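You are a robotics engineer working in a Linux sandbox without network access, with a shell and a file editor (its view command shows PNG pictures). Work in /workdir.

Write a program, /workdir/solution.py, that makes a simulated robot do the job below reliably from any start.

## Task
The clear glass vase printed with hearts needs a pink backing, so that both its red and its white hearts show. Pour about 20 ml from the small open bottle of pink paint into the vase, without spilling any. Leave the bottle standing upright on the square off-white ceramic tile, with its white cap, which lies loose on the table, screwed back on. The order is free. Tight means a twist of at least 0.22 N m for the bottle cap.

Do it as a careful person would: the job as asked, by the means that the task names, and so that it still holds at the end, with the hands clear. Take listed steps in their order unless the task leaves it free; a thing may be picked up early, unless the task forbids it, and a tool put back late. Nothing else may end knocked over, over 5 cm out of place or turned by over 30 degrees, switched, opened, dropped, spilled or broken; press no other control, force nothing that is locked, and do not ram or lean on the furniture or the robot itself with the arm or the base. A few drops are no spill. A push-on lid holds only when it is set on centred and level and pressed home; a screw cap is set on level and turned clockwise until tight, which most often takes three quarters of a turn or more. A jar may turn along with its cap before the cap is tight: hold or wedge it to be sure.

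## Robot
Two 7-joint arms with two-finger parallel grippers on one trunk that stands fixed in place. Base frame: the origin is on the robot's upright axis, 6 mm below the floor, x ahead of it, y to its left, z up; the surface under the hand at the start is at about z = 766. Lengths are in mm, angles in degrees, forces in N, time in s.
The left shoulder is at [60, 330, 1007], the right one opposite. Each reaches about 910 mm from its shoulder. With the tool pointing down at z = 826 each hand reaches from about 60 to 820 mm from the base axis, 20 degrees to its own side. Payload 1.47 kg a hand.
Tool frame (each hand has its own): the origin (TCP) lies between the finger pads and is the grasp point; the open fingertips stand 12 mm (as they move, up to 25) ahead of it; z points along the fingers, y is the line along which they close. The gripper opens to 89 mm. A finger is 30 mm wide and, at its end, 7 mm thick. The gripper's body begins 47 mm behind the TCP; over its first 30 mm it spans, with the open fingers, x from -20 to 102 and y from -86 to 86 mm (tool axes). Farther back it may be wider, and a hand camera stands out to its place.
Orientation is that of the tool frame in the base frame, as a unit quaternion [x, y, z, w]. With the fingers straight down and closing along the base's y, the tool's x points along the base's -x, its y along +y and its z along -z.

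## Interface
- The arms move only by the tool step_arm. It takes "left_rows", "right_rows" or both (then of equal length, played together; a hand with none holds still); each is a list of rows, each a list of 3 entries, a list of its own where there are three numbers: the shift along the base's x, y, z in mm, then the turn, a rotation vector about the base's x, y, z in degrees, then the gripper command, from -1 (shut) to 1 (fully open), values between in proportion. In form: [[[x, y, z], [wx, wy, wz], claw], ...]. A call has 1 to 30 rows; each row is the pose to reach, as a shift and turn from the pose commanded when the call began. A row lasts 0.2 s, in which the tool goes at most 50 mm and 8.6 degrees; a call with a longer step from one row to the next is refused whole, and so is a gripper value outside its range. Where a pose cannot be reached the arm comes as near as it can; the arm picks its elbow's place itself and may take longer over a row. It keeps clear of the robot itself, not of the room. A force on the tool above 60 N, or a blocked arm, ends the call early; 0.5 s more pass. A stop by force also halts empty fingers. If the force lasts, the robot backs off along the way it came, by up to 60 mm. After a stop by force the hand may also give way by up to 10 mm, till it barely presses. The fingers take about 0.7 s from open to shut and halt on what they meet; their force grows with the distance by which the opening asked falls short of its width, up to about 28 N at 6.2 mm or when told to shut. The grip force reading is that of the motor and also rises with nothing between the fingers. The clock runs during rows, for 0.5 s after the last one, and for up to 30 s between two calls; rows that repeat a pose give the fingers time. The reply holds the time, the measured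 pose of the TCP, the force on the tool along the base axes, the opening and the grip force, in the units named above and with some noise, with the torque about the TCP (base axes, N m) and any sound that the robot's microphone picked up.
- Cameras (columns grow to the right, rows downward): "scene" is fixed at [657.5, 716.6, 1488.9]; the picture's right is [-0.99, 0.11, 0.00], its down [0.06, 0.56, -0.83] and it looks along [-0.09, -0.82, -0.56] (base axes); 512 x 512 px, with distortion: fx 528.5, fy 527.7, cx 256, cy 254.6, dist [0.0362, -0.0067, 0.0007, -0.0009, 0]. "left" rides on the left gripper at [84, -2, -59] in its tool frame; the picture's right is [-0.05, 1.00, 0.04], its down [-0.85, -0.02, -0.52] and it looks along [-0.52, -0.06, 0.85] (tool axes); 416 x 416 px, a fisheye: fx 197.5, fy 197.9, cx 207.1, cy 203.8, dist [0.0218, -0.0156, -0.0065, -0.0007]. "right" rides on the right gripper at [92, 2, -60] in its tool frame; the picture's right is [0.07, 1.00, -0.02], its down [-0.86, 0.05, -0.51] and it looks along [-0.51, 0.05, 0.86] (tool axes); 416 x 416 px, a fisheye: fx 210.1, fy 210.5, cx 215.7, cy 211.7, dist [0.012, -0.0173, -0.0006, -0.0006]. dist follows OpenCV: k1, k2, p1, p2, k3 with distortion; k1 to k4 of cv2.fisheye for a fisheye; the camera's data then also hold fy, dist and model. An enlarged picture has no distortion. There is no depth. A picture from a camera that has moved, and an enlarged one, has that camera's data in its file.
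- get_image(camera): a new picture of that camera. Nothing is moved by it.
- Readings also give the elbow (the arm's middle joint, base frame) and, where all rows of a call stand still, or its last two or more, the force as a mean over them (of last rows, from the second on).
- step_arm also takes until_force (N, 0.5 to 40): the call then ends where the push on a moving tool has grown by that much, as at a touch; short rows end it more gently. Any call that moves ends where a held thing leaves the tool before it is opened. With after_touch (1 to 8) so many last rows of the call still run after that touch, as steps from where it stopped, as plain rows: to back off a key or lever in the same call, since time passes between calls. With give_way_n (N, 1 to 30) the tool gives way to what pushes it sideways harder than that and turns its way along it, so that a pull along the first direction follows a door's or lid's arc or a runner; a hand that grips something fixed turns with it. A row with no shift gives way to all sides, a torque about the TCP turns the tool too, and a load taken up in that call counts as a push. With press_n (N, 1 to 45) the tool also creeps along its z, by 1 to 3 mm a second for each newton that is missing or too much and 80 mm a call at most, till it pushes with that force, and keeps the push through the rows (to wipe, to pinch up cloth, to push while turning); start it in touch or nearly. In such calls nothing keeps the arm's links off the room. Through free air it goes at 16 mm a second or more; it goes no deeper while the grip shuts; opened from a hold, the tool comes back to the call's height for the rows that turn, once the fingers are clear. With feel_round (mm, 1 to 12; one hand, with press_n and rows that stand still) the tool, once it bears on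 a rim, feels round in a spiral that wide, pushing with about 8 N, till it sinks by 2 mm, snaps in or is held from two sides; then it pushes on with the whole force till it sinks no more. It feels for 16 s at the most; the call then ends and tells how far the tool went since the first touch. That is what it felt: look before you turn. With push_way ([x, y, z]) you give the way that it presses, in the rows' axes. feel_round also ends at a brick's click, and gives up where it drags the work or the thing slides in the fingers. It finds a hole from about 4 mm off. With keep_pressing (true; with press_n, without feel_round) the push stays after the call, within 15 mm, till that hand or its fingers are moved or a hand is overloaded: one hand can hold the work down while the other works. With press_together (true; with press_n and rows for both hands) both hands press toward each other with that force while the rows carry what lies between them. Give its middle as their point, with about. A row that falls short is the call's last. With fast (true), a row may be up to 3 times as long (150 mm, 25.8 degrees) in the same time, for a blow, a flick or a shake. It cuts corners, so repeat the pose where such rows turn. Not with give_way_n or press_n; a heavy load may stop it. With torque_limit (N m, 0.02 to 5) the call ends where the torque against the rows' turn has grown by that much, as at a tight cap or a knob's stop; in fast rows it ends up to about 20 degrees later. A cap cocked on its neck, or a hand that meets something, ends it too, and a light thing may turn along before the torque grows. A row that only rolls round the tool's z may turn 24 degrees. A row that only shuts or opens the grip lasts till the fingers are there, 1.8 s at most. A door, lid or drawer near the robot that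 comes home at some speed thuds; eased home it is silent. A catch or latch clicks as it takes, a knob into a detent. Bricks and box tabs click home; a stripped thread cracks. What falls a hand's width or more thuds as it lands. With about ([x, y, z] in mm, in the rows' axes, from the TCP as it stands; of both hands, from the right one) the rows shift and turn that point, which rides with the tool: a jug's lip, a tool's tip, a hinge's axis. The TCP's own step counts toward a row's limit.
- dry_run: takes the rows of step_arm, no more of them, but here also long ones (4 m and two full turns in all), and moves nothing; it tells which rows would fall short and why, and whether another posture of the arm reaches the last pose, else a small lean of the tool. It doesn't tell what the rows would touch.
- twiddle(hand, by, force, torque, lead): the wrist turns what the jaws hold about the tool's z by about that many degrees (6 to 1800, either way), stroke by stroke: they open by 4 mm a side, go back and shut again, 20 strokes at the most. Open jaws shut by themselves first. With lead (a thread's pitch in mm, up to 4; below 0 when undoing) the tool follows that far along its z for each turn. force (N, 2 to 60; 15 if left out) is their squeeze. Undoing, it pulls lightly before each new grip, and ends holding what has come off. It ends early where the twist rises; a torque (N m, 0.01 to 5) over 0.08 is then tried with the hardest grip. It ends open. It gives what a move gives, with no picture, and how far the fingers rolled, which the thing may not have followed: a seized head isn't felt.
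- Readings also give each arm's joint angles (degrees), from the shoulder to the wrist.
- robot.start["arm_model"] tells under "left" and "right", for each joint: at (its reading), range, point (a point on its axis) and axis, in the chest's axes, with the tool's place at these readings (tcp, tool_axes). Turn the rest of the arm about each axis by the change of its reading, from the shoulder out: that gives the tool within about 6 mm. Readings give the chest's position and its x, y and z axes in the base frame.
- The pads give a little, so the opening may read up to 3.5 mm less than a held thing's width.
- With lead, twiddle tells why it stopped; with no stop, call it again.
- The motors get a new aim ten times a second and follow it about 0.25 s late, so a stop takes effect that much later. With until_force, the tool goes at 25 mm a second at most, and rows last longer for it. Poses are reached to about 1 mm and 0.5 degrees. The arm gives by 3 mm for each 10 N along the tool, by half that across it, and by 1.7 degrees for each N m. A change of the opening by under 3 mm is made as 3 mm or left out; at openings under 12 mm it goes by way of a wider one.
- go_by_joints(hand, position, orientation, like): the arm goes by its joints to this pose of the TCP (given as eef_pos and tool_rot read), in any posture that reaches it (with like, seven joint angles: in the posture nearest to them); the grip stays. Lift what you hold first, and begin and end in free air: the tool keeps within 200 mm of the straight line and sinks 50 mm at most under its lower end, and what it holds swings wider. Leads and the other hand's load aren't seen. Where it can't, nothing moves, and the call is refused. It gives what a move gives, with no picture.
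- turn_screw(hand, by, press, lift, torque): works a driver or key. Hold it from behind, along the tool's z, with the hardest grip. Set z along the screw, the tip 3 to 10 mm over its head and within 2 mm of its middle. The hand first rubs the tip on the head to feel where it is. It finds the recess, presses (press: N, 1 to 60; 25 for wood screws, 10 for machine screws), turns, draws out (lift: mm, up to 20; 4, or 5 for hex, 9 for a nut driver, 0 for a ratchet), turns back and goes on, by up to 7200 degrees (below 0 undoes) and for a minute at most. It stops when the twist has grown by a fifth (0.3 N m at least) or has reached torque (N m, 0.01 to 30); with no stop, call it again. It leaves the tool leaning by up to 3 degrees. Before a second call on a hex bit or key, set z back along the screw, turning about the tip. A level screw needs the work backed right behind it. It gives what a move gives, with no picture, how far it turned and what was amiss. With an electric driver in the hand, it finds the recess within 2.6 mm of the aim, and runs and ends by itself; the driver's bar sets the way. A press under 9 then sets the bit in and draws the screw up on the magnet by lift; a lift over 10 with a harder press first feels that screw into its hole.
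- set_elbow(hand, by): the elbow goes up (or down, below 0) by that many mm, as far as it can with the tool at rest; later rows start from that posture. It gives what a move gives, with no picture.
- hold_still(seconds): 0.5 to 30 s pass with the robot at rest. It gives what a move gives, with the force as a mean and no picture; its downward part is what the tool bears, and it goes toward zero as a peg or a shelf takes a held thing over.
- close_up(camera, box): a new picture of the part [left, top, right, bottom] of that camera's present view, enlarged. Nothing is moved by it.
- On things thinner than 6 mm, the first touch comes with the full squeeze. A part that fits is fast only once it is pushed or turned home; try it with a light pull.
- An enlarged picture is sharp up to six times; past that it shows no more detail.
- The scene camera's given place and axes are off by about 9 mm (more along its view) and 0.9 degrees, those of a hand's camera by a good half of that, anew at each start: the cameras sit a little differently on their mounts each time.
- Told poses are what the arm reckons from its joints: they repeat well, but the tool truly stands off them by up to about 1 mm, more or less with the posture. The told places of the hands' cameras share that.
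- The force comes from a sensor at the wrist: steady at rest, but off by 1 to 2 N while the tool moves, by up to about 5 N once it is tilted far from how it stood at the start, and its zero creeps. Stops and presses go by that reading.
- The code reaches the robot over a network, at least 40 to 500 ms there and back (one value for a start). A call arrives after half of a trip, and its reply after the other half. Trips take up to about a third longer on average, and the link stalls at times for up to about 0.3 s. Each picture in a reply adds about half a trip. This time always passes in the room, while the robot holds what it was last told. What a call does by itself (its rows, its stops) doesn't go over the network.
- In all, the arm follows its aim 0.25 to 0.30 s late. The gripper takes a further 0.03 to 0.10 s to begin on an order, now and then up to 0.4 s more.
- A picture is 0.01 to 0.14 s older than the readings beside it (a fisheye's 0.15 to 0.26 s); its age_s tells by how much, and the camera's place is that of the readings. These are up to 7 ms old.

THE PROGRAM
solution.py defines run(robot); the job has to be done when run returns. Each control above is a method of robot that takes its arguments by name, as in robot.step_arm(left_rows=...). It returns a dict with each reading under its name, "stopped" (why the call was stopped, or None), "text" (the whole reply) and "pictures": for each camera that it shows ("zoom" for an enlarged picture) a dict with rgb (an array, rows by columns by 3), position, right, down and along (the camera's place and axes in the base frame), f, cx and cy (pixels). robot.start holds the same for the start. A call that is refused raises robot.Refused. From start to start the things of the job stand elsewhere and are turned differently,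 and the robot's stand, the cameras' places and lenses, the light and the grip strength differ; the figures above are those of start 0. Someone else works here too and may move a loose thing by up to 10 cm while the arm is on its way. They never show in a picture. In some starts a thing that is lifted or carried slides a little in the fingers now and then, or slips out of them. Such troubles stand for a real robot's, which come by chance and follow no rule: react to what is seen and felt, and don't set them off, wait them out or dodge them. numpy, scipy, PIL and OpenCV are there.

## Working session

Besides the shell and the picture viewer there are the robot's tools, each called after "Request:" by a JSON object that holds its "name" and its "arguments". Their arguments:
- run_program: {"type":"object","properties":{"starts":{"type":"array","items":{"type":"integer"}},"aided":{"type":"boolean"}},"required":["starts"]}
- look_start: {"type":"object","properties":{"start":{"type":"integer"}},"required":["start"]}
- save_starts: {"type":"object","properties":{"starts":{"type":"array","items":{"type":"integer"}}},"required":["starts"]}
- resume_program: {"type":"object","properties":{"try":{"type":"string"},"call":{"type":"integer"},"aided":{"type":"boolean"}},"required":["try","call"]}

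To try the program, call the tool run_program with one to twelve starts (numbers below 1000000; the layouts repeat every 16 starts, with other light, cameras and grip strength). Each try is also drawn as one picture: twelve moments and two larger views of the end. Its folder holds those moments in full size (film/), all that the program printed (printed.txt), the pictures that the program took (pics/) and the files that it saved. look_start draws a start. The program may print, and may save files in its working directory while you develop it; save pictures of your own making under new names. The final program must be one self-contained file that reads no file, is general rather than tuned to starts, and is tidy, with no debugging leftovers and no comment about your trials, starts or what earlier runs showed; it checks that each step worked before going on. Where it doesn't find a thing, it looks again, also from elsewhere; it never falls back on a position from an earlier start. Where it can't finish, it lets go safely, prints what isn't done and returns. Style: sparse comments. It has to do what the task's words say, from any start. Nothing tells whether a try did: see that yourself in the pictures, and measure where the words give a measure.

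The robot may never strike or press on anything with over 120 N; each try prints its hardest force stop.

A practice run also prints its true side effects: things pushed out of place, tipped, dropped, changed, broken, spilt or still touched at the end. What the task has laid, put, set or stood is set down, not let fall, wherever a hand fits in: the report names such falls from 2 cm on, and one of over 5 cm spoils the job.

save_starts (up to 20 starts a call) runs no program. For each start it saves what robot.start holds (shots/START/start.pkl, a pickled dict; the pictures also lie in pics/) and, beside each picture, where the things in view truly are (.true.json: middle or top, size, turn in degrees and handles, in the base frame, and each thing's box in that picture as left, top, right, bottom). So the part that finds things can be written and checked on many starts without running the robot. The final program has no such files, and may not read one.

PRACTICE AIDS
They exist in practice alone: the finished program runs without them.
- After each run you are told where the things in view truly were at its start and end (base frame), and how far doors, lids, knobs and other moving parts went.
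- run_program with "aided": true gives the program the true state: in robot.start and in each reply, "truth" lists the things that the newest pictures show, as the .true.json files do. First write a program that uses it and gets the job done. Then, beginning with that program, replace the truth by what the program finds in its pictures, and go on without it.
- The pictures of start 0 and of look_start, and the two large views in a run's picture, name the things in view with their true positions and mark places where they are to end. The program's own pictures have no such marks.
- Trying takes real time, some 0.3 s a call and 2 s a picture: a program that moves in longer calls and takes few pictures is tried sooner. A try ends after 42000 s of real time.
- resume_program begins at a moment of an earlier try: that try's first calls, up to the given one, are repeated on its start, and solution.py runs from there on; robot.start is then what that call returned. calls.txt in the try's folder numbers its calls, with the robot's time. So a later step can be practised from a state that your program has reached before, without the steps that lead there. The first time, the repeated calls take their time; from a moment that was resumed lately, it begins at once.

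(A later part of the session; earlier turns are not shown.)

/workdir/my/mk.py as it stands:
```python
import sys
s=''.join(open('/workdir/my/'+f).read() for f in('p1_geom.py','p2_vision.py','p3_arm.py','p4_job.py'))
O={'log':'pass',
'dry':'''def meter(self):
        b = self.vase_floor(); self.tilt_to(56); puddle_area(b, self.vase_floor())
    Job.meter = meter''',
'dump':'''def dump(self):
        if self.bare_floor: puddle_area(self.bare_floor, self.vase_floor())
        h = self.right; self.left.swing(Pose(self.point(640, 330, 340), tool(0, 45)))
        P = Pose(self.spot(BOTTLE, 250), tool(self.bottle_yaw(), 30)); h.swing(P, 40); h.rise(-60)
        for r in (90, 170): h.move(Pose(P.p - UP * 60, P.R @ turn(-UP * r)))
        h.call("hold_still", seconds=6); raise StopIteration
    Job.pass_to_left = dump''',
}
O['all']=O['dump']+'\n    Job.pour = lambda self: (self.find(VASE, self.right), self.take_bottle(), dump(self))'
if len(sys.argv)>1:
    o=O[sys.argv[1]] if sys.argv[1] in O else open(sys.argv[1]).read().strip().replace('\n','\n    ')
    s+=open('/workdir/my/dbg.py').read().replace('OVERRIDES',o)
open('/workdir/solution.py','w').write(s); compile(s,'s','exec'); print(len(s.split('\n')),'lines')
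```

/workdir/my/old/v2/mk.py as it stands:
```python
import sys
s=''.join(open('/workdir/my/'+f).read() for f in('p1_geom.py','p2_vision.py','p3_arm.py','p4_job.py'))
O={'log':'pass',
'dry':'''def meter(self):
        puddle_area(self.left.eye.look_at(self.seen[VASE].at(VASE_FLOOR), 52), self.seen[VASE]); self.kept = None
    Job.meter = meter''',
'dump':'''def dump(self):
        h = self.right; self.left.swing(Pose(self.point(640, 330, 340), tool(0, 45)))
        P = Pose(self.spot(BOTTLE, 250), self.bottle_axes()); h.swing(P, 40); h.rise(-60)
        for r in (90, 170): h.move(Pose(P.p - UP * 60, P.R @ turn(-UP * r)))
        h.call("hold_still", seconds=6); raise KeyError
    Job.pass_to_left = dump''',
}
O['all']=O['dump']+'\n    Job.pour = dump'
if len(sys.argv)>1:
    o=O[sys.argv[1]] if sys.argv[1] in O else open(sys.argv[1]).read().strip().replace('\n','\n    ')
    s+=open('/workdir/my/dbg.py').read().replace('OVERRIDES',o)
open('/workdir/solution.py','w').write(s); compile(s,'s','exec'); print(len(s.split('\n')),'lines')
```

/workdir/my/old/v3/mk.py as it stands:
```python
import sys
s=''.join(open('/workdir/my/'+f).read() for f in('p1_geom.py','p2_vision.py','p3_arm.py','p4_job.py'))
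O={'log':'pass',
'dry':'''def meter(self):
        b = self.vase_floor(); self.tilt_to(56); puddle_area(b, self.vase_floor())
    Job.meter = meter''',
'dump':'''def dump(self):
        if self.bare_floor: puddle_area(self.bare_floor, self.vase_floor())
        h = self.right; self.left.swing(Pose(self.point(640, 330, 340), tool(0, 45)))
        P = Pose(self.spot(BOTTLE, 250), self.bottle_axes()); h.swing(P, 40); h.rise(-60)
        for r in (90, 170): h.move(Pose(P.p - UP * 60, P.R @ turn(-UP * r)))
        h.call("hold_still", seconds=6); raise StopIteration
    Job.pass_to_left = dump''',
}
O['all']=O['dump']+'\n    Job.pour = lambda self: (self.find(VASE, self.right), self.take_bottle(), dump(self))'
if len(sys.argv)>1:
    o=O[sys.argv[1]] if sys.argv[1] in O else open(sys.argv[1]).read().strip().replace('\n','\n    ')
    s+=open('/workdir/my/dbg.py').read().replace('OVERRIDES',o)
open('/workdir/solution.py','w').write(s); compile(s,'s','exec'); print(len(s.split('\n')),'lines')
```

Request:
{"name": "run_program", "arguments": {"starts": [0,1,3,4,5,7], "aided": true}}

```text
start 0: the program ran to its end; ended at 241 s after 133 calls; force stops 0; side effects: none; picture: runs/039_start0/film.png
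truly, at the start (base frame, mm): paint bottle middle [648.0, -239.0, 807.0], turned 173.0 degrees; heart print vase middle [894.0, -250.0, 839.0], turned 59.0 degrees; ceramic tile middle [570.0, 128.0, 769.0], turned 149.0 degrees; string art plaque middle [602.0, -389.0, 922.0], turned 171.0 degrees
truly, at the end (base frame, mm): paint bottle middle [572.0, 131.0, 813.0], turned -169.0 degrees; heart print vase middle [894.0, -250.0, 839.0], turned 59.0 degrees; ceramic tile middle [571.0, 128.0, 769.0], turned 149.0 degrees; bottle cap middle [572.0, 131.0, 855.0], turned 115.0 degrees; white paper sheet middle [696.0, 402.0, 766.0], its own corners [[553.0, 506.0, 766.0], [559.0, 290.0, 766.0], [838.0, 297.0, 766.0], [832.0, 513.0, 766.0]], 100% lying open; teaspoon middle [646.0, 260.0, 773.0], turned -11.0 degrees; sponge middle [635.0, 578.0, 782.0]; white paper strip middle [404.0, 524.0, 766.0], its own corners [[355.0, 667.0, 766.0], [328.0, 394.0, 766.0], [453.0, 382.0, 766.0], [479.0, 655.0, 766.0]], 100% lying open; gem bowl middle [789.0, 166.0, 805.0], turned -107.0 degrees; flat back gem middle [819.0, 566.0, 772.0], turned 136.0 degrees; flat back gem middle [838.0, 547.0, 772.0], turned -49.0 degrees; flat back gem middle [827.0, 590.0, 772.0], turned 99.0 degrees; gem tray middle [845.0, 573.0, 772.0], turned -92.0 degrees; flat back gem middle [846.0, 579.0, 772.0], turned 173.0 degrees; plywood gift tag middle [619.0, 729.0, 767.0], turned -92.0 degrees; flat back gem middle [866.0, 555.0, 772.0], turned -12.0 degrees
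truly, parts that move: butterfly box flap turns from 0 (shut) to 95 (open) degrees: -0 at the start, -0 to -0 on the way, -0 at the end; butterfly box lid turns from 0 (shut) to 115 (open) degrees: -0 at the start, -0 to -0 on the way, -0 at the end; bead case lid turns from 0 (shut) to 130 (open) degrees: -0 at the start, -0 to -0 on the way, -0 at the end; rose print box flap turns from 0 (shut) to 95 (open) degrees: 0 at the start, 0 to 0 on the way, 0 at the end; rose print box lid turns from 0 (shut) to 115 (open) degrees: -0 at the start, -0 to -0 on the way, -0 at the end
DIP 18
 93 140.9 FEEL [-1.7, 0.0, -5.7]
 94 187.0 twiddle {'fingers rolled': 464.0} [575.2, -59.6, 1064.3]
Done.
real 298 clock 240.5 calls 133

start 1: the program ran to its end; ended at 235 s after 134 calls; force stops 0; side effects: none; picture: runs/039_start1/film.png
truly, at the start (base frame, mm): paint bottle middle [720.0, -84.0, 797.0], turned 165.0 degrees; heart print vase middle [816.0, -155.0, 829.0], turned 35.0 degrees; ceramic tile middle [542.0, -43.0, 759.0], turned 108.0 degrees; bottle cap middle [443.0, -193.0, 768.0], turned -114.0 degrees; string art plaque middle [589.0, -412.0, 919.0], turned 171.0 degrees
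truly, at the end (base frame, mm): paint bottle middle [544.0, -44.0, 803.0], turned 169.0 degrees; heart print vase middle [816.0, -155.0, 829.0], turned 35.0 degrees; ceramic tile middle [542.0, -43.0, 759.0], turned 108.0 degrees; bottle cap middle [544.0, -44.0, 845.0], turned 149.0 degrees; teaspoon middle [637.0, 237.0, 763.0], turned 0.0 degrees; gem bowl middle [757.0, 137.0, 795.0], turned -136.0 degrees; white paper sheet middle [658.0, 376.0, 756.0], its own corners [[517.0, 483.0, 756.0], [519.0, 267.0, 756.0], [798.0, 270.0, 756.0], [796.0, 486.0, 756.0]], 100% lying open; paint dish middle [867.0, 263.0, 769.0], turned -141.0 degrees; string art plaque middle [589.0, -412.0, 919.0], turned 171.0 degrees; butterfly box flap middle [615.0, -370.0, 812.0], turned to -0.0 degrees (shut 0.0, open 95.0); LED tea light middle [878.0, 178.0, 773.0], turned -76.0 degrees; sponge middle [600.0, 554.0, 772.0]; paint brush middle [646.0, -337.0, 760.0], turned -11.0 degrees; white paper strip middle [368.0, 504.0, 756.0], its own corners [[321.0, 647.0, 756.0], [290.0, 374.0, 756.0], [415.0, 360.0, 756.0], [446.0, 633.0, 756.0]], 100% lying open; LED tea light middle [885.0, 86.0, 773.0], turned -69.0 degrees; butterfly box lid middle [612.0, -444.0, 842.0], turned to -0.0 degrees (shut 0.0, open 115.0)
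truly, parts that move: butterfly box flap turns from 0 (shut) to 95 (open) degrees: -0 at the start, -0 to -0 on the way, -0 at the end; butterfly box lid turns from 0 (shut) to 115 (open) degrees: -0 at the start, -0 to -0 on the way, -0 at the end; rose print box flap turns from 0 (shut) to 95 (open) degrees: 0 at the start, 0 to 0 on the way, 0 at the end
DIP 44
 93 136.8 FEEL [-2.4, 2.3, -7.7]
 94 182.7 twiddle {'fingers rolled': 456.0} [575.5, -57.1, 1052.4]
Done.
real 321 clock 234.5 calls 134

start 3: the program ran to its end; ended at 263 s after 135 calls; force stops 0; side effects: none; picture: runs/039_start3/film.png
truly, at the start (base frame, mm): paint bottle middle [625.0, -165.0, 797.0], turned 160.0 degrees; heart print vase middle [805.0, -98.0, 829.0], turned 82.0 degrees; ceramic tile middle [598.0, 48.0, 759.0], turned 115.0 degrees
truly, at the end (base frame, mm): paint bottle middle [600.0, 45.0, 803.0], turned -172.0 degrees; heart print vase middle [805.0, -98.0, 829.0], turned 82.0 degrees; ceramic tile middle [598.0, 48.0, 759.0], turned 115.0 degrees; bottle cap middle [600.0, 45.0, 845.0], turned -167.0 degrees; white paper sheet middle [682.0, 401.0, 756.0], its own corners [[538.0, 503.0, 756.0], [547.0, 287.0, 756.0], [826.0, 299.0, 756.0], [816.0, 515.0, 756.0]], 100% lying open; teaspoon middle [665.0, 262.0, 763.0], turned 1.0 degrees; gem bowl middle [753.0, 147.0, 795.0], turned -140.0 degrees; white paper strip middle [388.0, 519.0, 756.0], its own corners [[336.0, 661.0, 756.0], [315.0, 387.0, 756.0], [439.0, 377.0, 756.0], [461.0, 651.0, 756.0]], 100% lying open; sponge middle [570.0, 603.0, 772.0]; LED tea light middle [902.0, 112.0, 773.0], turned -121.0 degrees; flat back gem middle [802.0, 567.0, 763.0], turned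 137.0 degrees; flat back gem middle [821.0, 549.0, 763.0], turned -48.0 degrees; paint dish middle [896.0, 312.0, 769.0], turned -31.0 degrees; LED tea light middle [914.0, 190.0, 773.0], turned -134.0 degrees; flat back gem middle [809.0, 592.0, 763.0], turned 100.0 degrees; gem tray middle [828.0, 575.0, 763.0], turned -91.0 degrees
truly, parts that move: butterfly box flap turns from 0 (shut) to 95 (open) degrees: -0 at the start, -0 to -0 on the way, -0 at the end; butterfly box lid turns from 0 (shut) to 115 (open) degrees: -0 at the start, -0 to -0 on the way, -0 at the end; bead case lid turns from 0 (shut) to 130 (open) degrees: -0 at the start, -0 to -0 on the way, -0 at the end; rose print box flap turns from 0 (shut) to 95 (open) degrees: 0 at the start, 0 to 0 on the way, 0 at the end
DIP 50
 93 154.7 FEEL [-3.1, 1.3, -7.6]
 94 200.1 twiddle {'fingers rolled': 451.0} [575.2, -60.7, 1051.6]
Done.
real 307 clock 261.3 calls 135

start 4: the program ran to its end; ended at 255 s after 133 calls; force stops 0; side effects: none; picture: runs/039_start4/film.png
truly, at the start (base frame, mm): paint bottle middle [794.0, -160.0, 795.0], turned -93.0 degrees; heart print vase middle [903.0, -166.0, 826.0], turned 160.0 degrees; ceramic tile middle [549.0, 164.0, 757.0], turned 7.0 degrees; bottle cap middle [487.0, -102.0, 766.0], turned -56.0 degrees; string art plaque middle [663.0, -343.0, 915.0], turned 177.0 degrees
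truly, at the end (base frame, mm): paint bottle middle [552.0, 169.0, 801.0], turned -68.0 degrees; heart print vase middle [903.0, -166.0, 826.0], turned 160.0 degrees; ceramic tile middle [549.0, 164.0, 757.0], turned 7.0 degrees; bottle cap middle [552.0, 169.0, 843.0], turned -141.0 degrees; white paper sheet middle [665.0, 468.0, 754.0], its own corners [[516.0, 563.0, 754.0], [536.0, 348.0, 754.0], [814.0, 373.0, 754.0], [794.0, 588.0, 754.0]], 100% lying open; teaspoon middle [643.0, 326.0, 761.0], turned 1.0 degrees; sponge middle [593.0, 641.0, 770.0]; gem bowl middle [753.0, 217.0, 793.0], turned -58.0 degrees; white paper strip middle [366.0, 572.0, 754.0], its own corners [[307.0, 711.0, 754.0], [299.0, 436.0, 754.0], [424.0, 432.0, 754.0], [432.0, 707.0, 754.0]], 100% lying open; flat back gem middle [777.0, 640.0, 760.0], turned 140.0 degrees; flat back gem middle [797.0, 622.0, 760.0], turned -45.0 degrees; flat back gem middle [783.0, 665.0, 760.0], turned 103.0 degrees; gem tray middle [803.0, 649.0, 760.0], turned -88.0 degrees; flat back gem middle [804.0, 655.0, 760.0], turned 177.0 degrees; flat back gem middle [825.0, 632.0, 760.0], turned -8.0 degrees; paint dish middle [889.0, 392.0, 767.0], turned -32.0 degrees
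truly, parts that move: butterfly box flap turns from 0 (shut) to 95 (open) degrees: -0 at the start, -0 to -0 on the way, -0 at the end; butterfly box lid turns from 0 (shut) to 115 (open) degrees: -0 at the start, -0 to -0 on the way, -0 at the end; bead case lid turns from 0 (shut) to 130 (open) degrees: -0 at the start, -0 to -0 on the way, -0 at the end; rose print box flap turns from 0 (shut) to 95 (open) degrees: 0 at the start, 0 to 0 on the way, 0 at the end; rose print box lid turns from 0 (shut) to 115 (open) degrees: -0 at the start, -0 to -0 on the way, -0 at the end
DIP 40
 93 151.6 FEEL [-1.8, 1.5, -7.2]
 94 195.4 twiddle {'fingers rolled': 450.0} [576.3, -59.1, 1049.3]
Done.
real 320 clock 254.4 calls 133

start 5: the program ran to its end; ended at 236 s after 132 calls; force stops 0; side effects: none; picture: runs/039_start5/film.png
truly, at the start (base frame, mm): paint bottle middle [611.0, -249.0, 801.0], turned 19.0 degrees; heart print vase middle [897.0, -347.0, 833.0], turned -12.0 degrees; ceramic tile middle [659.0, -114.0, 763.0], turned 3.0 degrees; bottle cap middle [475.0, -257.0, 772.0], turned -74.0 degrees
truly, at the end (base frame, mm): paint bottle middle [664.0, -121.0, 807.0], turned 31.0 degrees; heart print vase middle [897.0, -347.0, 833.0], turned -12.0 degrees; ceramic tile middle [659.0, -114.0, 763.0], turned 3.0 degrees; bottle cap middle [664.0, -121.0, 849.0], turned -165.0 degrees; teaspoon middle [703.0, 113.0, 767.0], turned 13.0 degrees; gem bowl middle [823.0, 33.0, 799.0], turned -142.0 degrees; white paper sheet middle [734.0, 275.0, 760.0], its own corners [[602.0, 392.0, 760.0], [588.0, 176.0, 760.0], [866.0, 158.0, 760.0], [881.0, 373.0, 760.0]], 100% lying open; white paper strip middle [455.0, 424.0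, 760.0], its own corners [[420.0, 571.0, 760.0], [368.0, 301.0, 760.0], [491.0, 277.0, 760.0], [542.0, 547.0, 760.0]], 100% lying open; paint brush middle [673.0, -424.0, 764.0], turned -2.0 degrees; butterfly box flap middle [635.0, -466.0, 816.0], turned to -0.0 degrees (shut 0.0, open 95.0); string art plaque middle [605.0, -506.0, 923.0], turned 166.0 degrees; LED tea light middle [971.0, 18.0, 777.0], turned -110.0 degrees; sponge middle [691.0, 456.0, 776.0]; LED tea light middle [990.0, 77.0, 777.0], turned -117.0 degrees
truly, parts that move: butterfly box flap turns from 0 (shut) to 95 (open) degrees: -0 at the start, -0 to -0 on the way, -0 at the end; butterfly box lid turns from 0 (shut) to 115 (open) degrees: -0 at the start, -0 to -0 on the way, -0 at the end; bead case lid turns from 0 (shut) to 130 (open) degrees: -0 at the start, -0 to -0 on the way, -0 at the end; rose print box flap turns from 0 (shut) to 95 (open) degrees: 0 at the start, 0 to 0 on the way, 0 at the end
DIP 30
 93 181.7 twiddle {'fingers rolled': 456.0} [575.6, -59.5, 1058.1]
Done.
real 283 clock 235.0 calls 132

start 7: the program ran to its end; ended at 226 s after 133 calls; force stops 0; side effects: none; picture: runs/039_start7/film.png
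truly, at the start (base frame, mm): paint bottle middle [575.0, -222.0, 796.0], turned 20.0 degrees; heart print vase middle [681.0, -49.0, 827.0], turned 14.0 degrees; ceramic tile middle [512.0, 51.0, 758.0], turned 9.0 degrees; string art plaque middle [605.0, -394.0, 912.0], turned -177.0 degrees
truly, at the end (base frame, mm): paint bottle middle [512.0, 50.0, 802.0], turned 72.0 degrees; heart print vase middle [681.0, -49.0, 827.0], turned 14.0 degrees; ceramic tile middle [512.0, 51.0, 758.0], turned 9.0 degrees; bottle cap middle [512.0, 50.0, 844.0], turned 154.0 degrees; teaspoon middle [615.0, 268.0, 762.0], turned -7.0 degrees; white paper sheet middle [641.0, 406.0, 755.0], its own corners [[493.0, 502.0, 755.0], [511.0, 287.0, 755.0], [789.0, 310.0, 755.0], [771.0, 526.0, 755.0]], 100% lying open; gem bowl middle [741.0, 171.0, 794.0], turned -122.0 degrees; white paper strip middle [342.0, 512.0, 755.0], its own corners [[285.0, 652.0, 755.0], [274.0, 377.0, 755.0], [399.0, 372.0, 755.0], [410.0, 647.0, 755.0]], 100% lying open; sponge middle [575.0, 640.0, 771.0]; paint dish middle [861.0, 322.0, 768.0], turned -102.0 degrees; large wooden heart middle [859.0, 457.0, 758.0], turned -102.0 degrees; flat back gem middle [767.0, 617.0, 762.0], turned -62.0 degrees; LED tea light middle [880.0, 173.0, 772.0], turned -71.0 degrees; flat back gem middle [753.0, 639.0, 762.0], turned 123.0 degrees; LED tea light middle [917.0, 258.0, 772.0], turned -103.0 degrees; flat back gem middle [796.0, 618.0, 762.0], turned -25.0 degrees
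truly, parts that move: butterfly box flap turns from 0 (shut) to 95 (open) degrees: -0 at the start, -0 to -0 on the way, -0 at the end; butterfly box lid turns from 0 (shut) to 115 (open) degrees: -0 at the start, -0 to -0 on the way, -0 at the end; bead case lid turns from 0 (shut) to 130 (open) degrees: -0 at the start, -0 to -0 on the way, -0 at the end; rose print box flap turns from 0 (shut) to 95 (open) degrees: 0 at the start, 0 to 0 on the way, 0 at the end
DIP 38
 93 131.3 FEEL [-2.9, 1.9, -7.3]
 94 175.7 twiddle {'fingers rolled': 444.0} [573.4, -58.3, 1053.3]
Done.
real 295 clock 225.8 calls 133
```

```bash
cd /workdir/my && cat t23.py && python t23.py '/workdir/runs/039_*' ; python t23.py '039_*' 2>&1 | tail; for d in ../runs/039_*; do echo $d; grep -E 'SLID|STOP|seat_cap|cap_over|offer|pass_to_left' $d/log.txt | cut -c1-170; done
```

```text
import glob,json,numpy as np,sys
n=0
for run in sorted(glob.glob('/workdir/runs/'+sys.argv[1])):
    P={int(f.split('/')[-1].split('_')[0]):json.load(open(f)) for f in glob.glob(run+'/pics/*.json') if 'true' not in f}
    for k in sorted(P):
        if k and k+1 in P:
            a,b=P[k],P[k+1]; d=np.linalg.norm(np.subtract(a['position'],b['position']))
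            if np.dot(a['along'],b['along'])>0.95 and np.dot(a['right'],b['right'])>0.95 and d<150:
                n+=1
                if d>1.5: print(run[14:],k,round(d,1),a['position'])
print(n)
0
85
../runs/039_start0
 46  67.5 > pass_to_left
 84 128.9 > seat_cap
 84 128.9 > offer
 89 135.4 fit paint bottle g seat_cap [575.9 -60.7 967.8] tilt 0.2 size 1.000 match 0.79 err [ 0.9 -0.6  1.3] 0
 92 140.9 STOP step_arm stopped in row 8 (right hand): the force on the tool changed by as much as was asked; the  [577.2, -60.4, 1076.7] 26.9 32.3
 93 148.2 STOP step_arm stopped in row 5 (right hand): it sank and bears again, or is held from two sides; the com [575.1, -60.5, 1068.2] 26.9 32.3
 94 187.0 STOP twiddle the twist at the wrist rose to the torque asked for [575.2, -59.6, 1064.3] 40.8 32.3
 99 194.8 > offer
124 227.2 SLID right capped bottle [-2.1  0.   0.4] 0.7
128 234.4 STOP step_arm stopped in row 14 (right hand): the force on the tool changed by as much as was asked; the [572.0, 129.8, 832.9] 32.0 88.7
../runs/039_start1
 46  64.2 > pass_to_left
 84 125.4 > seat_cap
 84 125.4 > offer
 89 131.9 fit paint bottle g seat_cap [576.8 -60.4 956.2] tilt 0.8 size 1.000 match 0.80 err [0.6 0.1 1.7] 0
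 92 136.8 STOP step_arm stopped in row 8 (right hand): the force on the tool changed by as much as was asked; the  [577.8, -60.7, 1066.2] 26.8 32.4
 93 144.8 STOP step_arm stopped in row 5 (right hand): it sank and bears again, or is held from two sides; the com [575.5, -58.4, 1057.0] 26.8 32.4
 94 182.7 STOP twiddle the twist at the wrist rose to the torque asked for [575.5, -57.1, 1052.4] 40.8 32.4
 98 185.5 SLID left capped bottle [-0.3  0.  -5.4] 1.2
100 191.4 > offer
129 228.5 STOP step_arm stopped in row 14 (right hand): the force on the tool changed by as much as was asked; the [544.0, -43.7, 826.9] 32.0 88.8
../runs/039_start3
 46  74.1 > pass_to_left
 59  96.7 SLID left paint bottle [-1.1  0.  -2.2] 1.2
 84 141.6 > seat_cap
 84 141.6 > offer
 89 148.7 fit paint bottle g seat_cap [575.4 -60.9 957.1] tilt 1.0 size 1.000 match 0.82 err [ 0.7 -0.5  0.6] 1
 92 154.7 STOP step_arm stopped in row 8 (right hand): the force on the tool changed by as much as was asked; the  [577.9, -61.3, 1066.4] 26.8 32.4
 93 162.2 STOP step_arm stopped in row 5 (right hand): it sank and bears again, or is held from two sides; the com [575.2, -60.0, 1056.3] 26.8 32.4
 94 200.1 STOP twiddle the twist at the wrist rose to the torque asked for [575.2, -60.7, 1051.6] 40.8 32.4
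100 209.9 > offer
130 254.9 STOP step_arm stopped in row 14 (right hand): the force on the tool changed by as much as was asked; the [600.2, 45.5, 826.0] 32.4 88.8
../runs/039_start4
 46  72.2 > pass_to_left
 84 138.8 > seat_cap
 84 138.8 > offer
 89 145.9 fit paint bottle g seat_cap [576.3 -60.2 953.7] tilt 0.4 size 1.000 match 0.78 err [1.  0.6 1.2] 0
 92 151.6 STOP step_arm stopped in row 8 (right hand): the force on the tool changed by as much as was asked; the  [576.1, -60.5, 1063.4] 26.8 32.0
 93 157.9 STOP step_arm stopped in row 5 (right hand): it sank and bears again, or is held from two sides; the com [574.6, -59.2, 1054.0] 26.8 32.0
 94 195.4 STOP twiddle the twist at the wrist rose to the torque asked for [576.3, -59.1, 1049.3] 40.8 32.5
 97 198.6 SLID left capped bottle [-0.5  0.  -3.1] 0.6
 99 203.6 > offer
128 247.9 STOP step_arm stopped in row 14 (right hand): the force on the tool changed by as much as was asked; the [552.8, 169.0, 822.7] 32.5 88.8
../runs/039_start5
 46  68.2 > pass_to_left
 84 131.2 > seat_cap
 84 131.2 > offer
 89 137.8 fit paint bottle g seat_cap [573.2 -61.9 960.7] tilt 0.7 size 1.000 match 0.70 err [-1.4 -1.9  1.2] 0
 92 143.9 STOP step_arm stopped in row 12 (right hand): the force on the tool changed by as much as was asked; the [573.8, -62.1, 1062.3] 26.8 32.4
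 93 181.7 STOP twiddle the twist at the wrist rose to the torque asked for [575.6, -59.5, 1058.1] 40.8 32.0
 96 184.5 SLID left capped bottle [-0.1  0.  -2.9] 0.3
 98 189.2 > offer
127 229.1 STOP step_arm stopped in row 14 (right hand): the force on the tool changed by as much as was asked; the [664.4, -121.1, 828.3] 32.8 88.8
../runs/039_start7
 46  61.0 > pass_to_left
 59  81.2 SLID left paint bottle [-1.6  0.   1.3] 0.7
 84 120.6 > seat_cap
 84 120.6 > offer
 89 126.6 fit paint bottle g seat_cap [575.9 -59.7 956.2] tilt 0.9 size 1.000 match 0.78 err [ 0.4 -0.   0.6] 0
 92 131.3 STOP step_arm stopped in row 7 (right hand): the force on the tool changed by as much as was asked; the  [576.8, -59.9, 1067.2] 26.8 32.4
 93 138.8 STOP step_arm stopped in row 5 (right hand): it sank and bears again, or is held from two sides; the com [574.0, -58.2, 1057.6] 26.8 32.4
 94 175.7 STOP twiddle the twist at the wrist rose to the torque asked for [573.4, -58.3, 1053.3] 40.8 32.4
 99 182.6 > offer
128 220.2 STOP step_arm stopped in row 14 (right hand): the force on the tool changed by as much as was asked; the [511.5, 50.6, 824.8] 32.0 88.8
```

```bash
cd /workdir/runs && for d in 02[0-9]_* 03[0-8]_*; do [ -f $d/log.txt ] && grep -q twiddle $d/log.txt && echo $d $(grep FEEL $d/log.txt | cut -c10-); done; ls 034_start220
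```

```text
021_start0 FEEL [-1.7, -2.0, -7.8]
021_start2 FEEL [1.0, -0.5, -7.5]
021_start3 FEEL [-3.0, 1.7, -7.5]
024_start10
024_start4 FEEL [1.0, -3.8, -7.6]
024_start6 FEEL [-2.9, 1.7, -8.2]
024_start9 FEEL [-2.9, 2.8, -7.5]
026_start11 FEEL [-0.7, -2.1, -7.6]
026_start4 FEEL [-2.8, 0.6, -7.8]
026_start5
026_start6
026_start7 FEEL [-1.4, 1.8, -7.4]
026_start9 FEEL [-2.0, 1.6, -6.9]
027_start11 FEEL [-1.4, -0.5, -7.4]
027_start6 FEEL [-2.9, 1.5, -7.6]
027_start7
029_start1 FEEL [1.3, -2.0, -7.3]
029_start11 FEEL [0.0, -2.2, -7.6]
029_start6 FEEL [-2.7, 3.8, -8.1]
032_start10 FEEL [0.7, -2.1, -8.1]
032_start209
032_start4 FEEL [-2.3, 0.0, -7.2]
032_start9
033_start209 FEEL [-1.4, 1.8, -7.2]
calls.txt
film
film.png
pics
printed.txt
solution.py
```

```bash
cd /workdir/my && python mk.py && mkdir -p old/v8 && cp p?_*.py ../solution.py old/v8/ && md5sum ../solution.py && awk '{ if (length($0)>120) print FILENAME": "FNR": "length($0) }' ../solution.py; python -m pyflakes ../solution.py 2>&1 | head; grep -nE 'open\(|pickle|truth|print\(' ../solution.py; diff old/v7/solution.py ../solution.py
```

```text
1135 lines
7815161d65167f1a52e54ed223cad8a8  ../solution.py
python3.13: No module named pyflakes
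844:        print(f"The {shape.body.name} has fallen over.")
1118:                print(f"Trouble: {trouble}.")
1134:    print("Not done: " + "; ".join(undone) + "." if undone else "Done.")
458a459,462
>     @property
>     def upright_dip(self):
>         return angle(self.grip.axis) - 90
> 
826,827c830
<         hand, foot = self.right, self.spot(self.right.load)
<         dip = angle(hand.grip.axis) - 90
---
>         hand, foot, dip = self.right, self.spot(self.right.load), self.right.upright_dip
874c877,878
<         left, right, R = self.left, self.right, tool(LEFT_YAW, 0)
---
>         """The right hand keeps off a dip of 40, where its arm is singular; the left one leans as the bottle does."""
>         left, right = self.left, self.right
877c881,882
<         right.swing(right.holding(self.meeting_place(), tool(RIGHT_YAW, 30)))
---
>         R = tool(RIGHT_YAW, 25 if right.upright_dip < 45 else max(right.upright_dip, 55))
>         right.swing(Pose(self.meeting_place() - R @ right.grip.p, R))
879,880c884,885
<             if right.see_load() > 2:
<                 right.move(right.holding(self.meeting_place(), tool(RIGHT_YAW, 30)), 8)
---
>             right.see_load()
>             R = swivel(UP, right.held.axis) @ tool(LEFT_YAW, 0)
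884c889
<         right.rise(75)
---
>         right.move(Pose(left.held.axis * 75) @ right.pose)
```

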